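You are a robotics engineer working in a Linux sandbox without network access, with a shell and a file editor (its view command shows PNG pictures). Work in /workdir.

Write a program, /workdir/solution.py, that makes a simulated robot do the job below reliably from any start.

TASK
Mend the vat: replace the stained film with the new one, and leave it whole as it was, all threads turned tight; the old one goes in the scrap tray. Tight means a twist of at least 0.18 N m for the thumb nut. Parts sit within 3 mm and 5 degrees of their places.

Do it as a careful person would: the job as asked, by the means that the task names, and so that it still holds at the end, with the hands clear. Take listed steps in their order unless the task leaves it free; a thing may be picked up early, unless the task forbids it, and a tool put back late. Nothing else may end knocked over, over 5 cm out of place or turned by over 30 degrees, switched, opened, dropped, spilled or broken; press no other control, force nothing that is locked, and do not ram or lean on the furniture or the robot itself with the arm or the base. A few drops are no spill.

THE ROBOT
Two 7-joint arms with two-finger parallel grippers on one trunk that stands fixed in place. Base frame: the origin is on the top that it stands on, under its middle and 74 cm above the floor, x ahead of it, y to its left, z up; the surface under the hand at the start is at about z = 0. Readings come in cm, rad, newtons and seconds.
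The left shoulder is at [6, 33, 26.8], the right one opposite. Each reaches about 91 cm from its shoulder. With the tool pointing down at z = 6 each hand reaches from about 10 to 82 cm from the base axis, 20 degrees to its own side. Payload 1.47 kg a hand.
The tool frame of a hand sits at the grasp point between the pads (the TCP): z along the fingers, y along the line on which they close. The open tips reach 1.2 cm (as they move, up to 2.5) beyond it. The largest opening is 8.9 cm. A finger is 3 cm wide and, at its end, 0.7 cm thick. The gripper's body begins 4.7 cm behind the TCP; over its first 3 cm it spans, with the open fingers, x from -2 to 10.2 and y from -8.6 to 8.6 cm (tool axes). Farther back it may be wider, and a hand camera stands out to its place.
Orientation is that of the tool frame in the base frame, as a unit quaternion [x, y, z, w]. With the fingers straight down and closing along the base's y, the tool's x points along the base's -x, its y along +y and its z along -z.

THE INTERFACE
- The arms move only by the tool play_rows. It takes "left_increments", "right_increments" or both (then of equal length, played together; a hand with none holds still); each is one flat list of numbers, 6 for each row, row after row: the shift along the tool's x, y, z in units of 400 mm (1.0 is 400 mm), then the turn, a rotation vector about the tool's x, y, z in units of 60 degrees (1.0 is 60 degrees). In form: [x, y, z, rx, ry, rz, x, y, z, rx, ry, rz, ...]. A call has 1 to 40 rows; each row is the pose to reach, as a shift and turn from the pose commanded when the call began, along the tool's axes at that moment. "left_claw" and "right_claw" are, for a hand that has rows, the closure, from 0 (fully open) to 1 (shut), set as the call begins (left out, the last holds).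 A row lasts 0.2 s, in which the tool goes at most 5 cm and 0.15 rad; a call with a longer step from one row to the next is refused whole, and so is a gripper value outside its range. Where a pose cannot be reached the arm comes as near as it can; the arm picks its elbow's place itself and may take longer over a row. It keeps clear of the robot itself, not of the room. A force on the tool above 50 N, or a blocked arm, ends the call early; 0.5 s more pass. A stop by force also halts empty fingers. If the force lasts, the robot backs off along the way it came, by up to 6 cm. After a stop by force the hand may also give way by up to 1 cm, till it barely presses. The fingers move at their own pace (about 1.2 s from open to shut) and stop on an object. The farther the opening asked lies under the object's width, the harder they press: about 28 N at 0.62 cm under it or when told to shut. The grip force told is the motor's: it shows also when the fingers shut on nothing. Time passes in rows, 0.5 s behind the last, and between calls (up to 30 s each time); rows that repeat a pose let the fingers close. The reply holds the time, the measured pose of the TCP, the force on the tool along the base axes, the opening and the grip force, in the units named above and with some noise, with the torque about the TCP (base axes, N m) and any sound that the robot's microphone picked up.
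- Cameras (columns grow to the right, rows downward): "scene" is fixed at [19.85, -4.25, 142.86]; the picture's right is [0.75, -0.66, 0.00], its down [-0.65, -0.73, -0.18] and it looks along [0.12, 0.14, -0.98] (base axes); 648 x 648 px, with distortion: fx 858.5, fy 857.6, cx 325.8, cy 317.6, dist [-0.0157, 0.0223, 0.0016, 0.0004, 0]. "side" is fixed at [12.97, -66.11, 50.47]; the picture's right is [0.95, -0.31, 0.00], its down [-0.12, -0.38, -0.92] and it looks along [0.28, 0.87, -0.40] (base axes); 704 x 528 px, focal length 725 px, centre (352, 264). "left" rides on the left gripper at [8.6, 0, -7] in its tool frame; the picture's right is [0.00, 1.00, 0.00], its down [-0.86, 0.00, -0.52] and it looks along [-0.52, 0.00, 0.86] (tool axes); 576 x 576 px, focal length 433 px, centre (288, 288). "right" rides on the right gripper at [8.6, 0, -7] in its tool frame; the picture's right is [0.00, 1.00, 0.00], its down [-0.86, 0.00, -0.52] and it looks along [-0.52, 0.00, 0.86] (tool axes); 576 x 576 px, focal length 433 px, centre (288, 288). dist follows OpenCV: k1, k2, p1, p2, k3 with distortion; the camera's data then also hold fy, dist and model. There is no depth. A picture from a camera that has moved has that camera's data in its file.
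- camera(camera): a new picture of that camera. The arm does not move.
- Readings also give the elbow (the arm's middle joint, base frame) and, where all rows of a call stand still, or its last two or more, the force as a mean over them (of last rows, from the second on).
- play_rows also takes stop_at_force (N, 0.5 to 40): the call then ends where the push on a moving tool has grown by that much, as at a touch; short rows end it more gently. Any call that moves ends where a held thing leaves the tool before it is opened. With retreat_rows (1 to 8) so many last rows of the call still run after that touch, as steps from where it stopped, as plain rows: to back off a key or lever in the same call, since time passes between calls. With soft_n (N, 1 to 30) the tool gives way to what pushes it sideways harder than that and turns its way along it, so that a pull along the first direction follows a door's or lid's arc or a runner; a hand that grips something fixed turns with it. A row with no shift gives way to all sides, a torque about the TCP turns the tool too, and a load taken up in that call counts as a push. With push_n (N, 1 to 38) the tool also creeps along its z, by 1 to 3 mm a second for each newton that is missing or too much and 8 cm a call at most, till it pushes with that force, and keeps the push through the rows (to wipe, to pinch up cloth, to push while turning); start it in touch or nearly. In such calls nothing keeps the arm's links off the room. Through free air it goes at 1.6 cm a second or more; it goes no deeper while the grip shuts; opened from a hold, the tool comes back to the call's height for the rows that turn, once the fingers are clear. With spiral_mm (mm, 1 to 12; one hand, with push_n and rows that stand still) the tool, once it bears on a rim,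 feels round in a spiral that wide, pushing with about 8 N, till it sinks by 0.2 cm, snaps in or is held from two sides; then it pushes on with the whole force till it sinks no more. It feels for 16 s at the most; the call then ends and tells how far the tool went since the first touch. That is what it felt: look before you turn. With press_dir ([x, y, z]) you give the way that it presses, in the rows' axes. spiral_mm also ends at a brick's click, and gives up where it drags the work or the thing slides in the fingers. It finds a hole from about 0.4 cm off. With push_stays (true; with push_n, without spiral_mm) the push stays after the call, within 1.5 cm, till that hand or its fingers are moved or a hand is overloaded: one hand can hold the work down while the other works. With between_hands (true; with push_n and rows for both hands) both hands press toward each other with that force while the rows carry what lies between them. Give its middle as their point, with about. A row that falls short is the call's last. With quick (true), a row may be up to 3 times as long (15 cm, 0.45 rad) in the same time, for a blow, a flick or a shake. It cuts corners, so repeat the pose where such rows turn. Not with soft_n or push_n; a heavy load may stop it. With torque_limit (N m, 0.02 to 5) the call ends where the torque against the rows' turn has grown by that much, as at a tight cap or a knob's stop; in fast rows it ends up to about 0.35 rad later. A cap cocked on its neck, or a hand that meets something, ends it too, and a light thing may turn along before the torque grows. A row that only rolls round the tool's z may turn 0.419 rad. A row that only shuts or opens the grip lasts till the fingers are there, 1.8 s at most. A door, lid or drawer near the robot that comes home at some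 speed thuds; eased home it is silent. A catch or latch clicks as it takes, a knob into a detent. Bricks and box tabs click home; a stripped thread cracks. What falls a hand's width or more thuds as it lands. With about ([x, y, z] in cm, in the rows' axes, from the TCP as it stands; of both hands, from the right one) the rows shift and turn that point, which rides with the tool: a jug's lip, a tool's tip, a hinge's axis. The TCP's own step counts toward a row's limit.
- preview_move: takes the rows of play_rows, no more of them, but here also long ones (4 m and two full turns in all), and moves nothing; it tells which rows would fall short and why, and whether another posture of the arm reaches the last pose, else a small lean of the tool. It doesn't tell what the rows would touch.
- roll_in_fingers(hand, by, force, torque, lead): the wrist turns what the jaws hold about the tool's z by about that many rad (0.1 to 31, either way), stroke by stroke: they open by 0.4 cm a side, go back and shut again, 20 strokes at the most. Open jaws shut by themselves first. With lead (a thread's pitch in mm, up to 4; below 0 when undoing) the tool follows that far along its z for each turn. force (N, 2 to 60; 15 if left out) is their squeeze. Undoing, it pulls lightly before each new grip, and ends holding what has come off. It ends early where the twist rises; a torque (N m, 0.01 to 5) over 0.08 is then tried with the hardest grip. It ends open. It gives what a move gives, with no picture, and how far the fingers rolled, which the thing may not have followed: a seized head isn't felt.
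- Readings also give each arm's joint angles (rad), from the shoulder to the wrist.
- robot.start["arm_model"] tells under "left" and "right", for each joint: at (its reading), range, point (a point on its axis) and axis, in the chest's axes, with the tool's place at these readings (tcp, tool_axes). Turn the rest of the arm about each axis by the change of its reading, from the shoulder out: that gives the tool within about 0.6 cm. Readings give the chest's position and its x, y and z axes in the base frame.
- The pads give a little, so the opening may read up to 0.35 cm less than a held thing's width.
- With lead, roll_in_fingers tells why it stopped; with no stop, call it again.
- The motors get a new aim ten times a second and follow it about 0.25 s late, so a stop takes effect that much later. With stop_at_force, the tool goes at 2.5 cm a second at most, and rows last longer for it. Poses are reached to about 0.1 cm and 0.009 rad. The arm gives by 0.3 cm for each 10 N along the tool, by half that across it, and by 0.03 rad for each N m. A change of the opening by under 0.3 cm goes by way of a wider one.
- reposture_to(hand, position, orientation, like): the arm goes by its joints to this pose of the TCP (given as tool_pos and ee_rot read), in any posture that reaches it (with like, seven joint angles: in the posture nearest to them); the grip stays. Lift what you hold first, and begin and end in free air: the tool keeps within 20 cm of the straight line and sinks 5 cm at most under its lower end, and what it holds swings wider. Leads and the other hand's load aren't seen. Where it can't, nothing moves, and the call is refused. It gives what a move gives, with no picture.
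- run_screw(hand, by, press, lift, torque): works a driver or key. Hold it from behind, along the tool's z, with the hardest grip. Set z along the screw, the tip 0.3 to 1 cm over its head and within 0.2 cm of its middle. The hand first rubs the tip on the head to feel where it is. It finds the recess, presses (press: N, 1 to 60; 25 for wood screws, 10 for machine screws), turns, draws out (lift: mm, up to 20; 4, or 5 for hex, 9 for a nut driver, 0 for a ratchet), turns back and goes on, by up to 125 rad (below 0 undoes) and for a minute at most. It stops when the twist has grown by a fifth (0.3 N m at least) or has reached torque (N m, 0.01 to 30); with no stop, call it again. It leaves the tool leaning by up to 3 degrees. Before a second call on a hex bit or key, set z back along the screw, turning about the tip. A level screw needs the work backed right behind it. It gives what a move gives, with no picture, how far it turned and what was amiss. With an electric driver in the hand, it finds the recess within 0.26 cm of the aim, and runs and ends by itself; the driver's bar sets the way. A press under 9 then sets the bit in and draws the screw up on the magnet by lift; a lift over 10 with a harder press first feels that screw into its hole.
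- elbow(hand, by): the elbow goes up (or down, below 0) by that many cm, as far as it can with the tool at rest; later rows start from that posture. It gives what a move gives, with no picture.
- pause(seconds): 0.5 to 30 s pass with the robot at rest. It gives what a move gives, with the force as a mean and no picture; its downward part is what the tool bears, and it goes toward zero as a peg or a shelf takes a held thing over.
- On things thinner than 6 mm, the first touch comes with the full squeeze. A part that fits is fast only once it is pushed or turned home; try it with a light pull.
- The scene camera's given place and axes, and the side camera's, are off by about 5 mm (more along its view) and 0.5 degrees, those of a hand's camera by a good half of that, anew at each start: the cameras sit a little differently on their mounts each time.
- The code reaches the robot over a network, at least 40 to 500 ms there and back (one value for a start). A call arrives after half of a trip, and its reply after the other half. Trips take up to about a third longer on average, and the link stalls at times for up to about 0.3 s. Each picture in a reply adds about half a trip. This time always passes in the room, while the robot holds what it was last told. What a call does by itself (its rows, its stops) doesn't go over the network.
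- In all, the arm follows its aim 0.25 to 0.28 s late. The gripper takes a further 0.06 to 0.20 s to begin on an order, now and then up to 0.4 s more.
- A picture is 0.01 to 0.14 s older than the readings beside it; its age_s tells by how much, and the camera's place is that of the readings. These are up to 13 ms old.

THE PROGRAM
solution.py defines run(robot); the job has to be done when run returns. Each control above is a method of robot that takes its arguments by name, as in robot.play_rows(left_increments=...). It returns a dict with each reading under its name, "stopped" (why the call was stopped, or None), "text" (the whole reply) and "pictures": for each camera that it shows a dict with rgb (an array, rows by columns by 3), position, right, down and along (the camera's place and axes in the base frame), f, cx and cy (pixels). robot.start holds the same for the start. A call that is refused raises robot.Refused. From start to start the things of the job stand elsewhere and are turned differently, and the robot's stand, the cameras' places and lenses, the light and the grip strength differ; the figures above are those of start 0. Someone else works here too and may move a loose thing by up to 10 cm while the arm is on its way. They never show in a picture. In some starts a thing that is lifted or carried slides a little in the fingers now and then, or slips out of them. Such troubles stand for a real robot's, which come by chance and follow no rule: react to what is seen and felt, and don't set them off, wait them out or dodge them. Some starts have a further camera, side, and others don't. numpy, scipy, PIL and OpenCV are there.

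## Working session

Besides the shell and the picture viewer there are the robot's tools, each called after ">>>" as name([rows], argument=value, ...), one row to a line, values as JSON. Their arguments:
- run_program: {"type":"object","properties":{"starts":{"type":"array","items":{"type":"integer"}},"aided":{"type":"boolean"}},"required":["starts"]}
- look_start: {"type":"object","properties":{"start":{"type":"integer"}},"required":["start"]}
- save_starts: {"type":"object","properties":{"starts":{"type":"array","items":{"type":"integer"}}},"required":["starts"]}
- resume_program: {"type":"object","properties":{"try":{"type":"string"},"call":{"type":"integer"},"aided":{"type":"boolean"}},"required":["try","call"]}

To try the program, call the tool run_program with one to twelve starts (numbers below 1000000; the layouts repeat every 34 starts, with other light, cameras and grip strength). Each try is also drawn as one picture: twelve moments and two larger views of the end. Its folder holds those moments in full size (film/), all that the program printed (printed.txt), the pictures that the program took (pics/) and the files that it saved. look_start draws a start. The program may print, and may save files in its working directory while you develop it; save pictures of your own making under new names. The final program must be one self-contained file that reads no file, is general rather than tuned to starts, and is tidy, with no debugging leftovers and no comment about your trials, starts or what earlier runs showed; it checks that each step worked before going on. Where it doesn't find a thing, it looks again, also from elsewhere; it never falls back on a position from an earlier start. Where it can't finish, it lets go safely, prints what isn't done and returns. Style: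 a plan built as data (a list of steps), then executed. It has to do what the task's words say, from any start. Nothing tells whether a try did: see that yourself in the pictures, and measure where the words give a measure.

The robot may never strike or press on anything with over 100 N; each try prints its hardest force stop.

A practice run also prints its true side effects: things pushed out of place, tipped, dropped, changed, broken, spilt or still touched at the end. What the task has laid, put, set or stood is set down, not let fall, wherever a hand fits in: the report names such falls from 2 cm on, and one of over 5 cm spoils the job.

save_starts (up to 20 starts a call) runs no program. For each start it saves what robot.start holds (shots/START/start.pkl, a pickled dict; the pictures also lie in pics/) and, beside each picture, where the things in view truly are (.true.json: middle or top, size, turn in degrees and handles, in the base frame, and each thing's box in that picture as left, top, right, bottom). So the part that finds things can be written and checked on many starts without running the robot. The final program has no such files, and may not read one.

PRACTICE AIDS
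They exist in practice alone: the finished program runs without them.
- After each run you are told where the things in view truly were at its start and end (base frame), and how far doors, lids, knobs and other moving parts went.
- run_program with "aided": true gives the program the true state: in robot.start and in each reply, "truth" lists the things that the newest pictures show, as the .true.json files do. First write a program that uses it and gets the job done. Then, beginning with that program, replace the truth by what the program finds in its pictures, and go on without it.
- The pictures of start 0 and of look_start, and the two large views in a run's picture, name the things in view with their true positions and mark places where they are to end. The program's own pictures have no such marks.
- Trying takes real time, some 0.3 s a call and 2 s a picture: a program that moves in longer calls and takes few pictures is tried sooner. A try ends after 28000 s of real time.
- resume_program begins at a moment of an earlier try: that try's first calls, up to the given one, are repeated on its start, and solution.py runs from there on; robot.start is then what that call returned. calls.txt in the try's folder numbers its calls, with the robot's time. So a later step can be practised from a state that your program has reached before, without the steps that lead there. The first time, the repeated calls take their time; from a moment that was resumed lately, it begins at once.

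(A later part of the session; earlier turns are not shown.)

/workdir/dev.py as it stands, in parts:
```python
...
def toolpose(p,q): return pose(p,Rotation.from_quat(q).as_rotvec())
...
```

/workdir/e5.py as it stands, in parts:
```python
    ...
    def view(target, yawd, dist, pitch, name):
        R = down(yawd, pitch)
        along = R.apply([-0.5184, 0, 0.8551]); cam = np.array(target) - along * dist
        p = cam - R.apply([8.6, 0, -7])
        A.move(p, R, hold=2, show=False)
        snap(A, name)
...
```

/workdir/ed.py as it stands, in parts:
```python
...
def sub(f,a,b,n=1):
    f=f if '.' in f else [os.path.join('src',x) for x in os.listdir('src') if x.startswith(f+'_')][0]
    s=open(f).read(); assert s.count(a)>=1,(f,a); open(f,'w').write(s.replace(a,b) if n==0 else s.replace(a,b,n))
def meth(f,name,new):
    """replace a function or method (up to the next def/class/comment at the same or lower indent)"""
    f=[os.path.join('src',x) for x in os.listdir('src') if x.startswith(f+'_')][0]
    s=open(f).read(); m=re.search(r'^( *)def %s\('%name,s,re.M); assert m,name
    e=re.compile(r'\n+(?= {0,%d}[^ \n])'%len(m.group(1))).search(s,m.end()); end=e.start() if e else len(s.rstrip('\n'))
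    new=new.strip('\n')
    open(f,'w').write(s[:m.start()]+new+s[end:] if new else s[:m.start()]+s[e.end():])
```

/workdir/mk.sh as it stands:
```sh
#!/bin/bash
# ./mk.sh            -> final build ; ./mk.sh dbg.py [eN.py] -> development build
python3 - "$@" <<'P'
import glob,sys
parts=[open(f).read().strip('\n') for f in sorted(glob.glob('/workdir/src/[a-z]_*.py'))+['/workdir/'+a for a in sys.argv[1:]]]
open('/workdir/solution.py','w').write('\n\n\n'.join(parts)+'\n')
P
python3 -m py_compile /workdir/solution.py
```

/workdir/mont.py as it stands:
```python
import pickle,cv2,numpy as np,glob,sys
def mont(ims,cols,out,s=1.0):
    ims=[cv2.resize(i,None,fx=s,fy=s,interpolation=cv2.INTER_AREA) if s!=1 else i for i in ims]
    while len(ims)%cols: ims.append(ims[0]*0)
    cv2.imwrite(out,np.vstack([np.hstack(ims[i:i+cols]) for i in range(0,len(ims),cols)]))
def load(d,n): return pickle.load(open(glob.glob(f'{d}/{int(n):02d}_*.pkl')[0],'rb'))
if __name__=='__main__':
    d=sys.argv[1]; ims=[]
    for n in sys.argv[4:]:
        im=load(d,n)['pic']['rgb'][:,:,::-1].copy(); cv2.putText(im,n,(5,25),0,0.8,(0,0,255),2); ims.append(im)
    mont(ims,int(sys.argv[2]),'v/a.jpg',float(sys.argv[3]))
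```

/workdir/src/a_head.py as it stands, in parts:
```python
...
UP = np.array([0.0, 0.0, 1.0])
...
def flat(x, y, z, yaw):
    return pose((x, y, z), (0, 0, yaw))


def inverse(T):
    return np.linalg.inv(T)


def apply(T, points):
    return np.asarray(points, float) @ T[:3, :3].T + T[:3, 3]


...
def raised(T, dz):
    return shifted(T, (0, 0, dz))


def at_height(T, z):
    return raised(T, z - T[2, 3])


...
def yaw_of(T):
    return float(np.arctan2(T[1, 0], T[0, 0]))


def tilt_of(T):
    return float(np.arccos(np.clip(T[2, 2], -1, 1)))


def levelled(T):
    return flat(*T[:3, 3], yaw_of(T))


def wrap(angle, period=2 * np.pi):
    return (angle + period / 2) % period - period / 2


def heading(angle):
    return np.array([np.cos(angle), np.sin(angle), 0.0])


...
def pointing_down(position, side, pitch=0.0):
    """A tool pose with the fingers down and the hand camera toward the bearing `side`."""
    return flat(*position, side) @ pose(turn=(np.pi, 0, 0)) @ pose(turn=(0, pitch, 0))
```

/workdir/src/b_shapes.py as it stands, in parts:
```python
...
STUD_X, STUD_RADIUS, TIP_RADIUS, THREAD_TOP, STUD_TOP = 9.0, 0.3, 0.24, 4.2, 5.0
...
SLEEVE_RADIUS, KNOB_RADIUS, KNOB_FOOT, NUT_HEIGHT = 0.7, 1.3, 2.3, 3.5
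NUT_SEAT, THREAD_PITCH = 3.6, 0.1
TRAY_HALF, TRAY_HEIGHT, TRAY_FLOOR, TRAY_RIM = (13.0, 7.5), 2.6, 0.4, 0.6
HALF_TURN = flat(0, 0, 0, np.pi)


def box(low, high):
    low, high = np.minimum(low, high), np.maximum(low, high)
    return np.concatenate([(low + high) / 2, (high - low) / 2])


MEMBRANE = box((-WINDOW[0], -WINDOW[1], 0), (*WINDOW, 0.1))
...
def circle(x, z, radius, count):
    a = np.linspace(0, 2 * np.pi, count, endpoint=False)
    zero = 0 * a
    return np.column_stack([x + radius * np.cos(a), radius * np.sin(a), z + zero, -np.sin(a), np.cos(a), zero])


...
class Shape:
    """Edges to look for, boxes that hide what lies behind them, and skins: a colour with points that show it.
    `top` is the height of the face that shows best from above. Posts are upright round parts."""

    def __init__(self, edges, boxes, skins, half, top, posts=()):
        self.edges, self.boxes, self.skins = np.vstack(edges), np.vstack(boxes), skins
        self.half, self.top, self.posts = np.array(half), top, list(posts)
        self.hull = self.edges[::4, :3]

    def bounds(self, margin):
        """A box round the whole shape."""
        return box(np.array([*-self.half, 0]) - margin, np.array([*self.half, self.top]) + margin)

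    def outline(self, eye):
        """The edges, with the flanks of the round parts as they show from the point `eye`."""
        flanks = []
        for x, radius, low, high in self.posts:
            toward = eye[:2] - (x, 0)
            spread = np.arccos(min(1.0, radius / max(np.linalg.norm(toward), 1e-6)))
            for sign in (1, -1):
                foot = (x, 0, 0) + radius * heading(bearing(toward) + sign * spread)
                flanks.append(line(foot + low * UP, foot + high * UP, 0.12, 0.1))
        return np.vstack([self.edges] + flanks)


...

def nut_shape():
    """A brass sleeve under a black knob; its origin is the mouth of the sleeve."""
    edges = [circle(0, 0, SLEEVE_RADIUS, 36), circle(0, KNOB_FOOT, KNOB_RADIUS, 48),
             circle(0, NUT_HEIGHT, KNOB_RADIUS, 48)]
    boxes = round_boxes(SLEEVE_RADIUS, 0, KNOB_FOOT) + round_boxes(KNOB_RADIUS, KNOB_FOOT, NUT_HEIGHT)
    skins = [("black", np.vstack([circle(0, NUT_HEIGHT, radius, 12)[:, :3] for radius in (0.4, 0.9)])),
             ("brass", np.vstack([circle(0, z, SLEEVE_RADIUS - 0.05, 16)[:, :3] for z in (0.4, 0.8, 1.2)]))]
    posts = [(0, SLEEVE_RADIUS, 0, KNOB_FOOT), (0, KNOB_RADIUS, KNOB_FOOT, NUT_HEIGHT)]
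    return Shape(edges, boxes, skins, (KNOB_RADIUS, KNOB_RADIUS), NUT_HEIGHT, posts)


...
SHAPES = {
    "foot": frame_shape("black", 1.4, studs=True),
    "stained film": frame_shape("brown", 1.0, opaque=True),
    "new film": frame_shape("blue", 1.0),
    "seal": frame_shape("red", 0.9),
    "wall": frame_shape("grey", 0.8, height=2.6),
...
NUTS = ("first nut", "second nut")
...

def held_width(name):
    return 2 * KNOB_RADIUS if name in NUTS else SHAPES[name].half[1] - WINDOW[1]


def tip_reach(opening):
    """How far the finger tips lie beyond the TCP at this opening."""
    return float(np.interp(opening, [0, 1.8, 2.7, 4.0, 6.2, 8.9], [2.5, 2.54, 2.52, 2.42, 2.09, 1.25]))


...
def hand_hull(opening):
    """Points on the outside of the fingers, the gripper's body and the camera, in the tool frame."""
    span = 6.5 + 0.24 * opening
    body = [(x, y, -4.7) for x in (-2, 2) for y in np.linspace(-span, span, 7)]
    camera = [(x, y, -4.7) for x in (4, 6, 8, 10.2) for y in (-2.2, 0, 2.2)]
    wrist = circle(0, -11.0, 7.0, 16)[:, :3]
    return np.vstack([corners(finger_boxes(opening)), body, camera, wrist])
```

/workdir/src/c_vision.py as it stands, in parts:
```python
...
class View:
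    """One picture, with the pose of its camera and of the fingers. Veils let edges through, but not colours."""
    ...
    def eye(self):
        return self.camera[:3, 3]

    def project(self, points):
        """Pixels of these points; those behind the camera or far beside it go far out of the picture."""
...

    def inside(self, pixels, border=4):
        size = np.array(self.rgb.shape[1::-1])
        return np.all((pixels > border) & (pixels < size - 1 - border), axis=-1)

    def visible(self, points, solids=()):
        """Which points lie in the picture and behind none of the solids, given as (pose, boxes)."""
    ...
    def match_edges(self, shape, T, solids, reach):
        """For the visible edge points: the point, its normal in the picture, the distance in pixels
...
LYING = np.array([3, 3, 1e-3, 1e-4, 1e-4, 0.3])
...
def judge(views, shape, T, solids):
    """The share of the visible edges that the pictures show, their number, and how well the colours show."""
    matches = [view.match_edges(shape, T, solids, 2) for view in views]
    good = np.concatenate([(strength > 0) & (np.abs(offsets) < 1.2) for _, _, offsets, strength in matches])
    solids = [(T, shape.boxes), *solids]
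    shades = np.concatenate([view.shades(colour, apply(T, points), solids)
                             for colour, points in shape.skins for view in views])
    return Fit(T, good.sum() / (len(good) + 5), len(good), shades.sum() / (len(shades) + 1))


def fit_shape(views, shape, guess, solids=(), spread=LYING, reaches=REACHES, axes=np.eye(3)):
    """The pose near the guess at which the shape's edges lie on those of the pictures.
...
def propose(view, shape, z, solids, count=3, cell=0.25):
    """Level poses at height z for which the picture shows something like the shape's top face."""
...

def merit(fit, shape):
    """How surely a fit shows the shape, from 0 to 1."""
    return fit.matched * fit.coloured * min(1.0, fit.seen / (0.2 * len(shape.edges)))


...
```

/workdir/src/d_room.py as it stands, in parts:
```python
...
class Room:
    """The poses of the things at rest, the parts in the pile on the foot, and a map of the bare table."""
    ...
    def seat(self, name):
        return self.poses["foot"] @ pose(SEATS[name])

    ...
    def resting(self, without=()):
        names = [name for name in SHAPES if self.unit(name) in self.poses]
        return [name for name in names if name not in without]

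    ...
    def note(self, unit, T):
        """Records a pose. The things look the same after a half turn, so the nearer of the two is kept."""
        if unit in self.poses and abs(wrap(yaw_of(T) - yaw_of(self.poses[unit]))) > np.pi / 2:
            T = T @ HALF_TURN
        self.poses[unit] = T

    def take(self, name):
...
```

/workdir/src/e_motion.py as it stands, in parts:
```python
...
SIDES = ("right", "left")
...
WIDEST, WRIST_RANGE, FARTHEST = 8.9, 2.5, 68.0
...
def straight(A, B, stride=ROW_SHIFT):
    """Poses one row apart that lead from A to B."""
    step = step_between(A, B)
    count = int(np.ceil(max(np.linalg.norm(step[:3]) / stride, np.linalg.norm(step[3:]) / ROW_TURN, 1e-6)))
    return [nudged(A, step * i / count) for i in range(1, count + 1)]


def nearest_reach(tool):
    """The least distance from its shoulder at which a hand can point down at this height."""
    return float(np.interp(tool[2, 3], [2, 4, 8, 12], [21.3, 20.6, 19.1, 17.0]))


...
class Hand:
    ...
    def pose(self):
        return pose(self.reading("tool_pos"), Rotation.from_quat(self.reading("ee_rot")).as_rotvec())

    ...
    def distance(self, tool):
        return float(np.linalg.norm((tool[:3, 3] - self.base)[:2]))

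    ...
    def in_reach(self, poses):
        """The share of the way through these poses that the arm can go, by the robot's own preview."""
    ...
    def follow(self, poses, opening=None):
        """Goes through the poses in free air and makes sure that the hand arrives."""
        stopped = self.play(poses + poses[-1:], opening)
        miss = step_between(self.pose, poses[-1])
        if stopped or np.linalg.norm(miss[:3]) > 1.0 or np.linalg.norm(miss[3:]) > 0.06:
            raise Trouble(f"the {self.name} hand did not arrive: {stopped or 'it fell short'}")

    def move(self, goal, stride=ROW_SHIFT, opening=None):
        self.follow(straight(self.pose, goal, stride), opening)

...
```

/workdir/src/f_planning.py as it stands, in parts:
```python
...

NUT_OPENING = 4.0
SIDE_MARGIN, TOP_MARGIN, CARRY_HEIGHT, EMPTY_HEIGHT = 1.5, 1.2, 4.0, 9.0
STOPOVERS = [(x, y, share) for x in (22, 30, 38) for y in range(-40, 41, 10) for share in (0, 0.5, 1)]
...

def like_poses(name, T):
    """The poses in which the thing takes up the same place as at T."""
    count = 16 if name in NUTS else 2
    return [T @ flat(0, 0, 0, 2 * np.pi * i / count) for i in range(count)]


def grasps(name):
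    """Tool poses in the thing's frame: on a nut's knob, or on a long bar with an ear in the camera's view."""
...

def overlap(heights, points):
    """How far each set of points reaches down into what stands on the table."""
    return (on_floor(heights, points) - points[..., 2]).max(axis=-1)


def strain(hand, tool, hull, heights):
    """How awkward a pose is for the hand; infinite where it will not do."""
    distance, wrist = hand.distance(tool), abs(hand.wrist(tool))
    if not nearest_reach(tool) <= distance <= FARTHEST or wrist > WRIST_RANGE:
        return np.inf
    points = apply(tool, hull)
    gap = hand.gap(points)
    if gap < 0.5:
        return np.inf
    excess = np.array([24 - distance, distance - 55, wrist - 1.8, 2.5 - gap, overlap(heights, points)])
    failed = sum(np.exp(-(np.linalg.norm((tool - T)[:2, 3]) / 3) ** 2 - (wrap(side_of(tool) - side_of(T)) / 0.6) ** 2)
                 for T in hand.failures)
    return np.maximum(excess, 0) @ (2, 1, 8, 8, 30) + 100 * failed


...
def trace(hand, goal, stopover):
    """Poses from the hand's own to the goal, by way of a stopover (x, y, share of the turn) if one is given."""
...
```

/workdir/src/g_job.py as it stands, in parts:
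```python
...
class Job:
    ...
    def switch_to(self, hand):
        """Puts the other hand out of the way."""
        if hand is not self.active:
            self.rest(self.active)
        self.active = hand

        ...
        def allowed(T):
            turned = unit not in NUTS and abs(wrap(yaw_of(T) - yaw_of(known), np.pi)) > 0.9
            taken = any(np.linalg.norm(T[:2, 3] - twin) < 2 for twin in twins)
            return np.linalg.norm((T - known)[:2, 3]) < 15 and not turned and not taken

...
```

View /workdir/v/a.jpg

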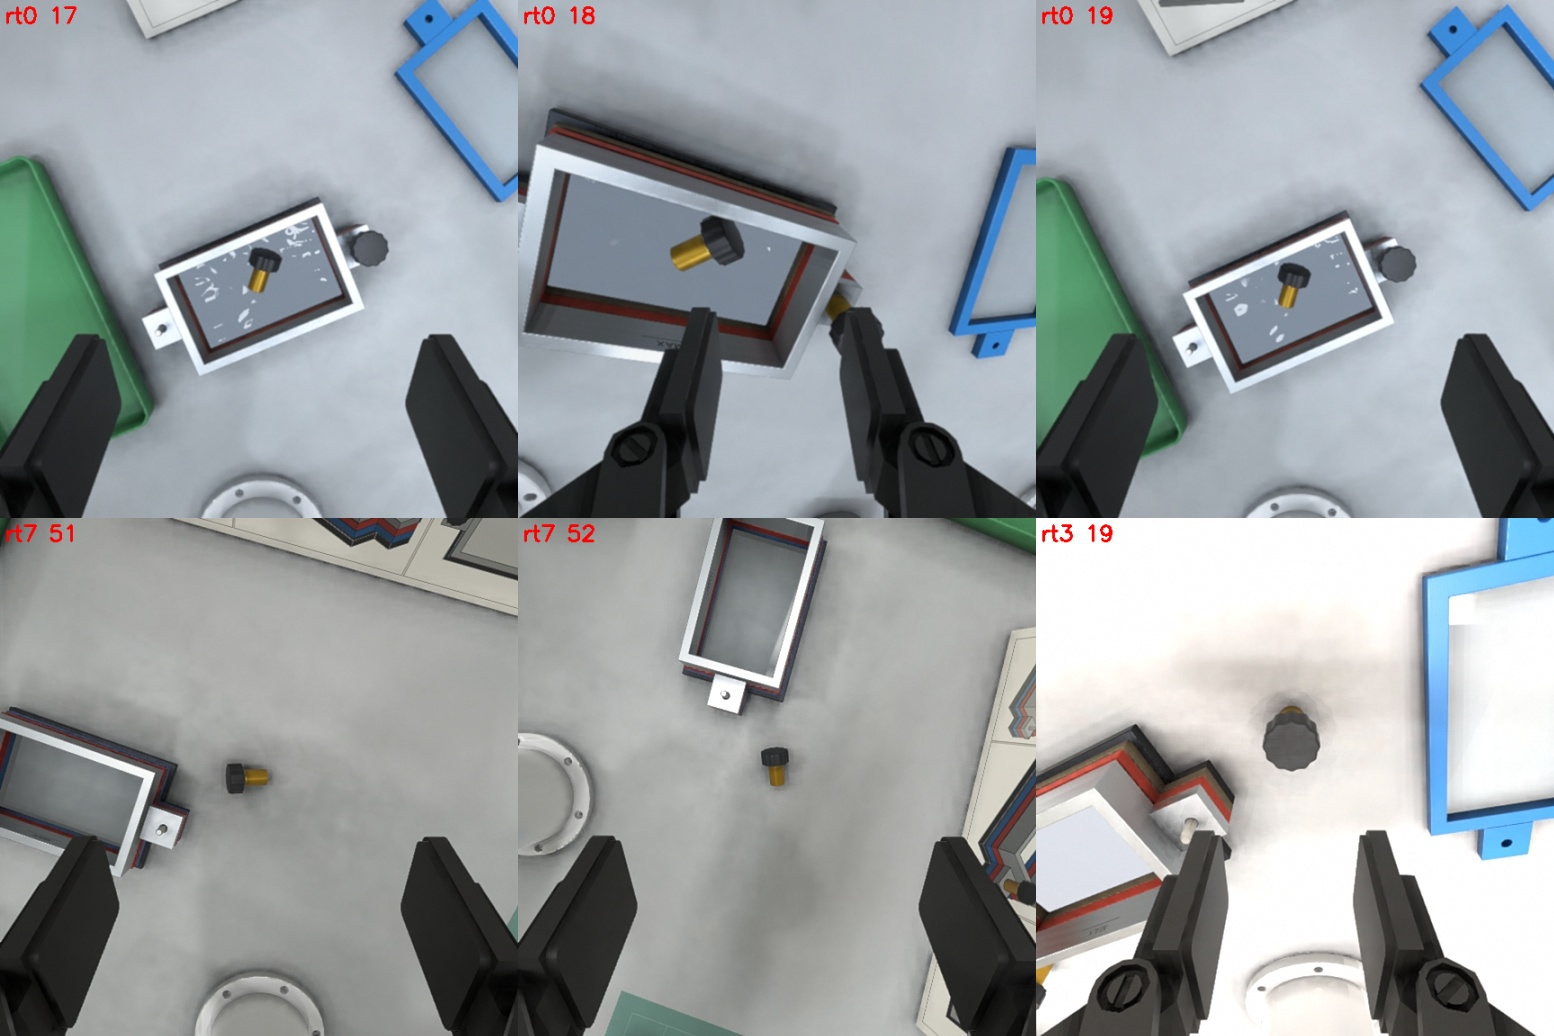

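```bash
cd /workdir && cat > t15.py <<'E'
from dev import *
def dv(d,n):
    o=load(d,n); v=View(o['pic'],o['mount'],toolpose(o['p'],o['q']),o['op']); return v,o
ims=[]
for d,n in (('runs/020_start0',18),('runs/020_start0',20),('runs/020_start0',21),('runs/020_start7',51),('runs/022_start3',19),('runs/022_start3',18),('runs/020_start8',50),('runs/020_start8',51)):
    v,o=dv(d,n)
    nuts=[t for t in o['truth'] if t['name']=='thumb nut' and 'centre' in t]
    t=min(nuts,key=lambda t:np.linalg.norm(v.project(np.array([t['centre']]))[0]-288))
    print({k:t[k] for k in t if k not in('name',)})
    c=v.project(np.array([t['centre']]))[0]; dist=np.linalg.norm(v.eye-t['centre']); r=int(433*2.6/dist)
    im=cv2.getRectSubPix(v.rgb[:,:,::-1].copy(),(2*r,2*r),(float(c[0]),float(c[1])))
    im=cv2.resize(im,(360,360),interpolation=cv2.INTER_CUBIC); ims.append((255*(im/255.)**0.7).astype(np.uint8))
mont(ims,4,'v/a.jpg')
E
python3 t15.py
```

```text
{'centre': [30.4, 22.7, 2.3], 'size': [2.7, 2.7, 3.5], 'yaw': -138.0, 'tilt': 76, 'foot_top_z': [0.1, 4.5]}
{'centre': [30.4, 22.7, 2.3], 'size': [2.7, 2.7, 3.5], 'yaw': -138.0, 'tilt': 76, 'foot_top_z': [0.1, 4.5]}
{'centre': [30.1, 22.5, 5.1], 'size': [2.7, 2.7, 3.5], 'yaw': -127.0, 'tilt': 75, 'foot_top_z': [2.8, 7.3]}
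{'centre': [28.4, -21.2, 1.2], 'size': [2.7, 2.7, 3.5], 'yaw': -13.0, 'tilt': 75, 'foot_top_z': [-0.9, 3.3]}
{'centre': [33.1, -30.9, 1.8], 'size': [2.7, 2.7, 3.5], 'yaw': 120.0, 'tilt': 0, 'foot_top_z': [0.0, 3.5]}
{'centre': [33.0, -31.0, 5.6], 'size': [2.7, 2.7, 3.5], 'yaw': 120.0, 'tilt': 0, 'foot_top_z': [3.9, 7.4]}
{'centre': [32.0, -0.1, 1.8], 'size': [2.7, 2.7, 3.5], 'yaw': 30.0, 'tilt': 0, 'foot_top_z': [0.0, 3.5]}
{'centre': [32.0, -0.1, 1.8], 'size': [2.7, 2.7, 3.5], 'yaw': 30.0, 'tilt': 0, 'foot_top_z': [0.0, 3.5]}
```

View /workdir/v/a.jpg

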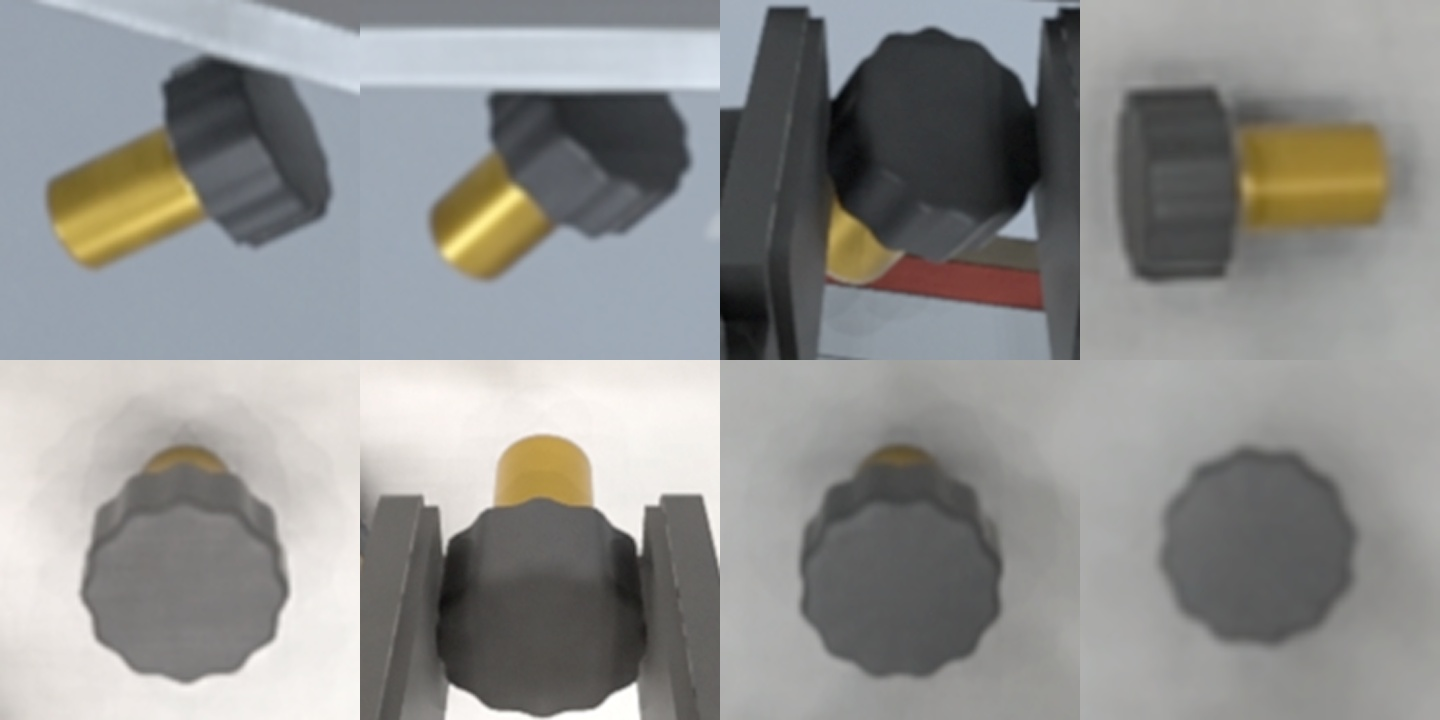

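```bash
cd /workdir && cp -r src src_020 && cat ed.py && cat > p4.py <<'E'
from ed import *
# shapes
sub('b', '''HALF_TURN = flat(0, 0, 0, np.pi)
''', '''HALF_TURN = flat(0, 0, 0, np.pi)
KNOB_MIDDLE, KNOB_RIBS = (KNOB_FOOT + NUT_HEIGHT) / 2, 0.06
''')
sub('b', '''    `top` is the height of the face that shows best from above. Posts are upright round parts."""

    def __init__(self, edges, boxes, skins, half, top, posts=()):
        self.edges, self.boxes, self.skins = np.vstack(edges), np.vstack(boxes), skins
        self.half, self.top, self.posts = np.array(half), top, list(posts)
''', '''    `top` is the height of the face that shows best from above. Posts are upright round parts.
    `roughness` tells how far the real outline strays from the edges."""

    def __init__(self, edges, boxes, skins, half, top, posts=(), roughness=0.0):
        self.edges, self.boxes, self.skins = np.vstack(edges), np.vstack(boxes), skins
        self.half, self.top, self.posts, self.roughness = np.array(half), top, list(posts), roughness
''')
sub('b', '''    skins = [("black", np.vstack([circle(0, NUT_HEIGHT, radius, 12)[:, :3] for radius in (0.4, 0.9)])),
             ("brass", np.vstack([circle(0, z, SLEEVE_RADIUS - 0.05, 16)[:, :3] for z in (0.4, 0.8, 1.2)]))]
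    posts = [(0, SLEEVE_RADIUS, 0, KNOB_FOOT), (0, KNOB_RADIUS, KNOB_FOOT, NUT_HEIGHT)]
    return Shape(edges, boxes, skins, (KNOB_RADIUS, KNOB_RADIUS), NUT_HEIGHT, posts)
''', '''    rings = [("black", NUT_HEIGHT, 0.4), ("black", NUT_HEIGHT, 0.9), ("black", KNOB_FOOT, 1.05),
             ("black", KNOB_MIDDLE, KNOB_RADIUS - 0.05), ("brass", 0, 0.52),
             ("brass", 0.6, SLEEVE_RADIUS - 0.05), ("brass", 1.5, SLEEVE_RADIUS - 0.05)]
    skins = [(colour, circle(0, z, radius, 16)[:, :3]) for colour, z, radius in rings]
    posts = [(0, SLEEVE_RADIUS, 0, KNOB_FOOT), (0, KNOB_RADIUS, KNOB_FOOT, NUT_HEIGHT)]
    return Shape(edges, boxes, skins, (KNOB_RADIUS, KNOB_RADIUS), NUT_HEIGHT, posts, KNOB_RIBS)


def nut_rest(tilt):
    """A nut on the table, its knob over the origin and its axis tilted this far toward +x."""
    T = pose(turn=(0, tilt, 0)) @ pose(-KNOB_MIDDLE * UP)
    return raised(T, -apply(T, nut_shape().edges[:, :3])[:, 2].min())


UPRIGHT, ON_SIDE, TIPPED, ON_HEAD = map(nut_rest, (0, np.arctan2(KNOB_FOOT, KNOB_RADIUS - SLEEVE_RADIUS), 2.15, np.pi))
''')
sub('b', '''def held_width(name):''', '''def like_poses(name, T):
    """The poses in which the thing takes up the same place as at T."""
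    count = 16 if name in NUTS else 2
    return [T @ flat(0, 0, 0, 2 * np.pi * i / count) for i in range(count)]


def held_width(name):''')
sub('f', '''def like_poses(name, T):
    """The poses in which the thing takes up the same place as at T."""
    count = 16 if name in NUTS else 2
    return [T @ flat(0, 0, 0, 2 * np.pi * i / count) for i in range(count)]


''', '')
sub('b', '''    wrist = circle(0, -11.0, 7.0, 16)[:, :3]
''', '''    wrist = np.vstack([circle(0, -11.0, 7.0, 16), circle(0, -24.0, 5.0, 8)])[:, :3]
''')
sub('a', '''def at_height(T, z):''', '''def backed(T, distance):
    """The pose drawn back along its own z."""
    return T @ pose(-distance * UP)


def at_height(T, z):''')
# vision
sub('c', '''    def inside(self, pixels, border=4):''', '''    def locate(self, pixel, z):
        """The point at height z that shows at this pixel."""
        x, y = cv2.undistortPoints(((pixel - self.centre) / self.focal)[None, None], np.eye(3), self.dist)[0, 0]
        ray = self.camera[:3, :3] @ (x, y, 1)
        return self.eye + ray * (z - self.eye[2]) / min(ray[2], -1e-3)

    def inside(self, pixels, border=4):''')
sub('c', '''    matches = [view.match_edges(shape, T, solids, 2) for view in views]
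    good = np.concatenate([(strength > 0) & (np.abs(offsets) < 1.2) for _, _, offsets, strength in matches])
''', '''    slack = shape.roughness * views[0].focal[0] / np.linalg.norm(T[:3, 3] - views[0].eye)
    matches = [view.match_edges(shape, T, solids, 2 + slack) for view in views]
    good = np.concatenate([(strength > 0) & (np.abs(offsets) < 1.2 + slack) for _, _, offsets, strength in matches])
''')
sub('c', '''def merit(fit, shape):''', '''def propose_fallen(view, shape, z, solids, allowed):
    """Poses of a nut on its side or on its head, on a floor at height z, that suit a patch of brass in the picture."""
    _, _, stats, centres = cv2.connectedComponentsWithStats((view.colours["brass"] > 0.5).astype(np.uint8))
    found = []
    for pixel in centres[1:][stats[1:, cv2.CC_STAT_AREA] > 30]:
        for rest, count in ((ON_SIDE, 16), (ON_HEAD, 1)):
            x, y, height = apply(rest, UP)
            place = view.locate(pixel, z + height)
            poses = [flat(*place[:2], z, 2 * np.pi * i / count) @ pose((-x, -y, 0)) @ rest for i in range(count)]
            fits = [judge([view], shape, T, solids) for T in poses if allowed(T)]
            found += [fit.pose for fit in sorted(fits, key=lambda fit: -fit.coloured)[:2] if fit.coloured > 0.4]
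    return found


def merit(fit, shape):''')
# room
sub('d', '''        """Records a pose. The things look the same after a half turn, so the nearer of the two is kept."""
        if unit in self.poses and abs(wrap(yaw_of(T) - yaw_of(self.poses[unit]))) > np.pi / 2:
            T = T @ HALF_TURN
        self.poses[unit] = T
''', '''        """Records a pose; of those in which the thing looks the same, the nearest to its last one is kept."""
        if unit in self.poses and not fallen(T):
            T = max(like_poses(unit, T), key=lambda like: like[:3, 0] @ self.poses[unit][:3, 0])
        self.poses[unit] = T

    def floor_under(self, T):
        """The height of what a nut at this pose lies on: a film, the tray's floor or the table."""
        floors = [(name, SHAPES[name].boxes[0] if name == "tray" else MEMBRANE)
                  for name in self.resting() if name == "tray" or "film" in name]
        return max([0] + [self.pose(name)[2, 3] + 2 * block[5] for name, block in floors
                          if np.all(np.abs(inverse(self.pose(name)) @ T)[:2, 3] < block[3:5])])
''')
sub('a', '''def levelled(T):''', '''def fallen(T):
    return tilt_of(T) > 0.8


def levelled(T):''')
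E
python3 p4.py && cat > t16.py <<'E'
# nut recognition over all saved pictures
from dev import *
import sys
from multiprocessing import Pool
def nut_fits(view, room, unit, solids, allowed):
    shape=SHAPES[unit]; out=[]
    for z in (0,0.4,1.0):
        ok=lambda T: allowed(T) and abs(room.floor_under(T)-z)<0.2
        gs=[T for T in propose(view,shape,z,solids) if ok(T)]+propose_fallen(view,shape,z,solids,ok)
        out+=[fit_shape([view],shape,g,solids,LYING) for g in gs]
    return out
def one(f):
    o=pickle.load(open(f,'rb'))
    if o['mount'] is None or not o['truth'] or o['load']: return []
    v=View(o['pic'],o['mount'],toolpose(o['p'],o['q']),o['op'])
    room=Room(); room.poses={k:T for k,T in o['poses'].items() if k not in NUTS}; room.pile=o['pile']
    res=[]
    for t in o['truth']:
        if t['name']!='thumb nut' or 'centre' not in t or t['centre'][2]>3.2: continue
        c=np.array(t['centre']); px=v.project(c[None])[0]
        solids=room.solids()
        if not v.inside(px,60) or not v.visible(c[None]+[[0,0,0],[1,0,0],[-1,0,0],[0,1,0],[0,-1,0]],solids).all(): continue
        others=[np.array(u['centre']) for u in o['truth'] if u['name']=='thumb nut' and 'centre' in u and u is not t]
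        fits=nut_fits(v,room,'first nut',solids,lambda T: np.linalg.norm(T[:2,3]-c[:2])<15 and all(np.linalg.norm(T[:2,3]-u[:2])>2.5 for u in others))
        good=[x for x in fits if np.linalg.norm(apply(x.pose,[0,0,1.75])-c)<0.6 and abs(np.degrees(tilt_of(x.pose))-t['tilt'])<20]
        bad=[x for x in fits if not any(x is g for g in good)]
        sh=SHAPES['first nut']; b=lambda L:max(L,key=lambda x:merit(x,sh),default=None)
        d=lambda x:'none' if x is None else '%.2f (m%.2f c%.2f n%d t%d e%.2f)'%(merit(x,sh),x.matched,x.coloured,x.seen,np.degrees(tilt_of(x.pose)),np.linalg.norm(apply(x.pose,[0,0,1.75])-c))
        m=lambda x:0 if x is None else merit(x,sh)
        res.append((m(b(good)),m(b(bad)),t['tilt'],'%s t%d d%.0f good %s bad %s'%(f[5:],t['tilt'],np.linalg.norm(v.eye-c),d(b(good)),d(b(bad)))))
    return res
if __name__=='__main__':
    fs=sorted(f for p in sys.argv[1:] for f in glob.glob(p+'/*.pkl'))
    with Pool(os.cpu_count()) as P: R=sum(P.map(one,fs),[])
    up=[r for r in R if r[2]<20]; fa=[r for r in R if r[2]>=20]
    for name,L in (('up',up),('fallen',fa)):
        if not L: continue
        print(name,len(L),'good pct',np.percentile([r[0] for r in L],[0,2,10,50,90]).round(2),'bad',np.percentile([r[1] for r in L],[50,90,98,100]).round(2))
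        for r in sorted(L,key=lambda r:r[0]-r[1])[:10]: print('  ',r[3])
E
nproc; time python3 t16.py 'runs/020_start[0378]' 'runs/022_start3'
```

```text
import os,re
os.chdir('/workdir')
def sub(f,a,b,n=1):
    f=f if '.' in f else [os.path.join('src',x) for x in os.listdir('src') if x.startswith(f+'_')][0]
    s=open(f).read(); assert s.count(a)>=1,(f,a); open(f,'w').write(s.replace(a,b) if n==0 else s.replace(a,b,n))
def meth(f,name,new):
    """replace a function or method (up to the next def/class/comment at the same or lower indent)"""
    f=[os.path.join('src',x) for x in os.listdir('src') if x.startswith(f+'_')][0]
    s=open(f).read(); m=re.search(r'^( *)def %s\('%name,s,re.M); assert m,name
    e=re.compile(r'\n+(?= {0,%d}[^ \n])'%len(m.group(1))).search(s,m.end()); end=e.start() if e else len(s.rstrip('\n'))
    new=new.strip('\n')
    open(f,'w').write(s[:m.start()]+new+s[end:] if new else s[:m.start()]+s[e.end():])
2
up 28 good pct [0.54 0.63 0.73 0.77 0.83] bad [0.   0.56 0.57 0.57]
   020_start3/58_right.pkl t0 d38 good 0.79 (m0.94 c0.85 n149 t0 e0.18) bad 0.57 (m0.75 c0.76 n163 t75 e1.27)
   020_start3/56_right.pkl t0 d38 good 0.79 (m0.92 c0.85 n150 t0 e0.17) bad 0.56 (m0.73 c0.77 n163 t75 e1.28)
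   020_start3/55_right.pkl t0 d38 good 0.79 (m0.93 c0.85 n150 t0 e0.19) bad 0.56 (m0.73 c0.77 n163 t75 e1.31)
   020_start3/52_right.pkl t0 d38 good 0.81 (m0.93 c0.87 n150 t0 e0.19) bad 0.57 (m0.74 c0.77 n163 t75 e1.31)
   020_start8/52_right.pkl t0 d20 good 0.74 (m0.86 c0.86 n120 t0 e0.07) bad 0.43 (m0.55 c0.77 n114 t0 e0.61)
   020_start3/33_right.pkl t0 d21 good 0.75 (m0.90 c0.84 n138 t0 e0.09) bad 0.44 (m0.65 c0.68 n137 t0 e0.81)
   020_start7/26_right.pkl t0 d40 good 0.77 (m0.89 c0.87 n111 t0 e0.06) bad 0.44 (m0.65 c0.68 n104 t0 e1.28)
   020_start7/17_right.pkl t0 d21 good 0.79 (m0.90 c0.88 n115 t0 e0.07) bad 0.44 (m0.52 c0.85 n112 t0 e0.70)
   020_start7/33_right.pkl t0 d32 good 0.87 (m0.95 c0.91 n110 t0 e0.07) bad 0.51 (m0.67 c0.77 n127 t0 e7.29)
   020_start7/27_right.pkl t0 d32 good 0.82 (m0.93 c0.88 n147 t0 e0.06) bad 0.46 (m0.69 c0.66 n88 t75 e1.47)
fallen 25 good pct [0.71 0.73 0.77 0.82 0.86] bad [0.58 0.68 0.69 0.69]
   020_start7/52_right.pkl t75 d39 good 0.78 (m0.93 c0.84 n156 t75 e0.09) bad 0.68 (m0.87 c0.77 n114 t0 e1.22)
   020_start7/61_right.pkl t75 d39 good 0.81 (m0.94 c0.86 n154 t75 e0.09) bad 0.69 (m0.84 c0.82 n108 t0 e1.39)
   020_start7/56_right.pkl t75 d35 good 0.81 (m0.92 c0.88 n156 t75 e0.10) bad 0.68 (m0.87 c0.78 n107 t0 e1.28)
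   020_start0/15_left.pkl t76 d34 good 0.75 (m0.93 c0.81 n155 t75 e0.21) bad 0.61 (m0.82 c0.75 n113 t0 e1.26)
   020_start7/54_right.pkl t75 d35 good 0.84 (m0.96 c0.87 n156 t75 e0.10) bad 0.69 (m0.88 c0.78 n107 t0 e1.28)
   020_start7/67_right.pkl t75 d35 good 0.83 (m0.94 c0.88 n156 t75 e0.10) bad 0.67 (m0.87 c0.78 n107 t0 e1.27)
   020_start7/58_right.pkl t75 d35 good 0.82 (m0.93 c0.88 n156 t75 e0.10) bad 0.66 (m0.85 c0.78 n107 t0 e1.28)
   020_start0/20_left.pkl t76 d22 good 0.71 (m0.91 c0.77 n123 t75 e0.20) bad 0.53 (m0.64 c0.82 n65 t0 e1.81)
   020_start7/51_right.pkl t75 d35 good 0.81 (m0.91 c0.89 n156 t75 e0.11) bad 0.61 (m0.83 c0.74 n107 t0 e1.15)
   020_start7/65_right.pkl t75 d35 good 0.82 (m0.93 c0.88 n156 t75 e0.09) bad 0.61 (m0.73 c0.83 n107 t0 e0.96)
real	0m17.551s
user	0m26.783s
sys	0m3.474s
```

```bash
cd /workdir && cat > p5.py <<'E'
from ed import *
sub('b', '''    `roughness` tells how far the real outline strays from the edges."""

    def __init__(self, edges, boxes, skins, half, top, posts=(), roughness=0.0):
        self.edges, self.boxes, self.skins = np.vstack(edges), np.vstack(boxes), skins
        self.half, self.top, self.posts, self.roughness = np.array(half), top, list(posts), roughness
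''', '''    `roughness` tells how far the real outline strays from the edges; `falls` are the poses it may fall into."""

    def __init__(self, edges, boxes, skins, half, top, posts=(), roughness=0.0, falls=()):
        self.edges, self.boxes, self.skins = np.vstack(edges), np.vstack(boxes), skins
        self.half, self.top, self.posts = np.array(half), top, list(posts)
        self.roughness, self.falls = roughness, falls
''')
meth('b', 'nut_rest', '')
sub('b', '''UPRIGHT, ON_SIDE, TIPPED, ON_HEAD = map(nut_rest, (0, np.arctan2(KNOB_FOOT, KNOB_RADIUS - SLEEVE_RADIUS), 2.15, np.pi))


''', '')
sub('b', '''def nut_shape():''', '''def nut_rest(tilt):
    """A nut that touches the table, its knob over the origin and its axis tilted this far toward +x."""
    rims = ((0, SLEEVE_RADIUS), (KNOB_FOOT, KNOB_RADIUS), (NUT_HEIGHT, KNOB_RADIUS))
    height = max((KNOB_MIDDLE - z) * np.cos(tilt) + radius * np.sin(tilt) for z, radius in rims)
    return backed(pose(height * UP, (0, tilt, 0)), KNOB_MIDDLE)


UPRIGHT, TIPPING, ON_HEAD = nut_rest(0), nut_rest(2.15), nut_rest(np.pi)
ON_SIDE = nut_rest(np.arctan2(KNOB_FOOT, KNOB_RADIUS - SLEEVE_RADIUS))


def nut_shape():''')
sub('b', "NUT_HEIGHT, posts, KNOB_RIBS)", "NUT_HEIGHT, posts, KNOB_RIBS, (ON_SIDE, ON_HEAD))")
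sub('b', '''def held_width(name):''', '''def lowest(name, T):
    """The height of the thing's lowest point at this pose."""
    return apply(T, SHAPES[name].hull)[:, 2].min()


def held_width(name):''')
meth('c', 'propose_fallen', '''
def propose_fallen(view, shape, z, solids, allowed):
    """Fallen poses on a floor at height z that suit a patch of brass in the picture."""
    _, _, stats, centres = cv2.connectedComponentsWithStats((view.colours["brass"] > 0.5).astype(np.uint8))
    found = []
    for pixel, rest in itertools.product(centres[1:][stats[1:, cv2.CC_STAT_AREA] > 30], shape.falls):
        x, y, height = apply(rest, UP)
        place = view.locate(pixel, z + height)
        poses = [flat(*place[:2], z, yaw) @ pose((-x, -y, 0)) @ rest for yaw in np.radians(range(0, 360, 24))]
        fits = [judge([view], shape, T, solids) for T in poses if allowed(T)]
        found += [fit.pose for fit in sorted(fits, key=lambda fit: -fit.coloured)[:2] if fit.coloured > 0.4]
    return found
''')
meth('c', 'search', '''
def rank(fit, shape):
    """The merit of a fit, with a little more for one that accounts for more of the picture."""
    return merit(fit, shape) + 0.2 * fit.seen / len(shape.edges)


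def search(views, shape, heights, solids=(), spread=LYING, allowed=lambda T: True):
    """The best fit of the shape at any allowed pose in one of the pictures, or None."""
    fits = []
    for view, z in itertools.product(views, heights):
        guesses = propose(view, shape, z, solids) + propose_fallen(view, shape, z, solids, allowed)
        fits += [fit_shape([view], shape, guess, solids, spread) for guess in guesses if allowed(guess)]
    return max(fits, key=lambda fit: rank(fit, shape), default=None)
''')
meth('d', 'floor_under', '''
    def floors(self):
        """What a dropped nut may come to rest on, other than the table, as poses and boxes."""
        floors = [(self.pose(name), MEMBRANE) for name in self.resting() if "film" in name]
        floors += [(self.seat(name), box((-0.6, -0.6, 0), (0.6, 0.6, THREAD_TOP - NUT_SEAT))) for name in NUTS]
        return floors + [(self.poses["tray"], SHAPES["tray"].boxes[0])]

    def floor_under(self, T):
        """The height of the floor under this pose."""
        return max([0] + [floor[2, 3] + 2 * block[5] for floor, block in self.floors()
                          if np.all(np.abs(inverse(floor) @ T)[:2, 3] < block[3:5])])
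''')
# planning
sub('f', '''def overlap(heights, points):''', '''def righting_grasps(T):
    """Tool poses in the frame of a fallen nut: across its knob, leaning along the nut by various angles."""
    rest = ON_HEAD if tilt_of(T) > 2.2 else ON_SIDE
    knob, reach = apply(rest, KNOB_MIDDLE * UP), tip_reach(2 * KNOB_RADIUS)
    depths = {pitch: min(0.9, (knob[2] - 0.25 - 1.25 * abs(np.sin(pitch))) / np.cos(pitch))
              for pitch in (-0.52, -0.26, 0.0, 0.26, 0.52, 0.79)}
    return [inverse(rest) @ backed(pointing_down(knob, side, pitch), reach - depth)
            for side in (0, np.pi) for pitch, depth in depths.items() if depth > -0.1]


def overlap(heights, points):''')
sub('f', '''    distance, wrist = hand.distance(tool), abs(hand.wrist(tool))
    if not nearest_reach(tool) <= distance <= FARTHEST or wrist > WRIST_RANGE:
        return np.inf
''', '''    distance, wrist = hand.distance(tool), abs(hand.wrist(tool))
    if not nearest_reach(tool) <= distance <= FARTHEST or wrist > WRIST_RANGE:
        return np.inf
    if not LEANS[0] < np.arctan2(tool[2, 0], -tool[2, 2]) < LEANS[1]:
        return np.inf
''')
sub('f', '''NUT_OPENING = 4.0
''', '''NUT_OPENING, LEANS = 4.0, (-0.62, 0.88)
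''')
E
python3 p5.py && cat > e13.py <<'E'
def run(robot):
    job = Job(robot)
    out = {}
    for name in SIDES:
        h = job.hands[name]; job.switch_to(h)
        s = np.sign(h.base[1])
        for dist, brg in ((25, -0.3), (30, -0.3), (37, -0.3), (45, -0.4), (53, -0.5), (60, -0.6)):
            p = h.base + dist * heading(brg * s) + 4 * UP
            h.move(at_height(h.pose, 30))
            h.follow(trace(h, at_height(pointing_down(p, brg * s), 30), None)[1:])
            for pitch in (-0.52, 0.79):
                row = []
                for wrist in np.radians(range(-135, 136, 45)):
                    tool = pointing_down(p, brg * s + wrist, pitch)
                    poses = trace(h, raised(tool, 8), None)[1:] + straight(raised(tool, 8), tool)
                    ok = h.in_reach(poses)
                    row.append('%4d:%s(%2d)' % (np.degrees(wrist), 'ok ' if ok == 1 else '%.1f' % ok, h.distance(backed(tool, 28))))
                print(name, dist, pitch, ' '.join(row))
        break
E
./mk.sh dbg.py e13.py
```

```text
(no output)
```

>>> run_program(starts=[1])

```text
start 1: the program ran to its end; ended at 37 s after 97 calls; force stops 0; side effects: none; picture: runs/023_start1/film.png
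truly, at the start (base frame, cm): vat foot middle [22.6, -10.2, 2.5], turned -124.0 degrees; new film middle [29.3, -40.0, 0.5], turned -4.0 degrees; seal frame middle [22.6, -10.2, 2.2], turned -124.0 degrees; vat wall middle [22.6, -10.2, 4.0], turned -124.0 degrees; thumb nut middle [27.7, -2.8, 5.3], turned -124.0 degrees; thumb nut middle [17.6, -17.6, 5.3], turned -124.0 degrees; stained film middle [22.6, -10.2, 1.4], turned -124.0 degrees; scrap tray top [34.6, 14.5, 0.4], turned 0.0 degrees; vat leaflet middle [53.1, -24.5, 13.3], turned -95.0 degrees; scrap tray middle [34.6, 14.5, 1.3], turned 0.0 degrees
truly, at the end (base frame, cm): vat foot middle [22.6, -10.2, 2.5], turned -124.0 degrees; new film middle [29.3, -40.0, 0.5], turned -4.0 degrees; seal frame middle [22.6, -10.2, 2.2], turned -124.0 degrees; vat wall middle [22.6, -10.2, 4.0], turned -124.0 degrees; thumb nut middle [27.7, -2.8, 5.3], turned -124.0 degrees; thumb nut middle [17.6, -17.6, 5.3], turned -124.0 degrees; stained film middle [22.6, -10.2, 1.4], turned -124.0 degrees; scrap tray top [34.6, 14.5, 0.4], turned 0.0 degrees; vat leaflet middle [53.1, -24.5, 13.3], turned -95.0 degrees; scrap tray middle [34.6, 14.5, 1.3], turned 0.0 degrees
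right 25 -0.52 -135:ok (18)  -90:ok (28)  -45:ok (36)    0:ok (38)   45:ok (36)   90:ok (28)  135:ok (18)
right 25 0.79 -135:ok (41)  -90:ok (31)  -45:0.8(17)    0:0.4( 5)   45:0.6(17)   90:ok (31)  135:ok (41)
right 30 -0.52 -135:ok (22)  -90:ok (33)  -45:ok (41)    0:ok (43)   45:ok (41)   90:ok (33)  135:ok (22)
right 30 0.79 -135:ok (46)  -90:ok (35)  -45:ok (21)    0:0.6(10)   45:ok (21)   90:ok (35)  135:ok (46)
right 37 -0.52 -135:ok (28)  -90:ok (39)  -45:ok (47)    0:ok (50)   45:ok (47)   90:ok (39)  135:ok (28)
right 37 0.79 -135:ok (52)  -90:ok (42)  -45:ok (26)    0:ok (17)   45:ok (26)   90:ok (42)  135:ok (52)
right 45 -0.52 -135:ok (36)  -90:ok (47)  -45:ok (55)    0:ok (58)   45:ok (55)   90:ok (47)  135:ok (36)
right 45 0.79 -135:ok (60)  -90:ok (49)  -45:ok (33)    0:ok (25)   45:ok (33)   90:ok (49)  135:ok (60)
right 53 -0.52 -135:ok (44)  -90:ok (54)  -45:ok (63)    0:ok (66)   45:ok (63)   90:ok (54)  135:ok (44)
right 53 0.79 -135:ok (68)  -90:0.6(56)  -45:ok (41)    0:ok (33)   45:ok (41)   90:ok (56)  135:ok (68)
right 60 -0.52 -135:ok (51)  -90:ok (61)  -45:ok (70)    0:0.6(73)   45:ok (70)   90:ok (61)  135:0.9(51)
right 60 0.79 -135:0.5(75)  -90:0.4(63)  -45:0.5(48)    0:ok (40)   45:ok (48)   90:ok (63)  135:0.9(75)
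```

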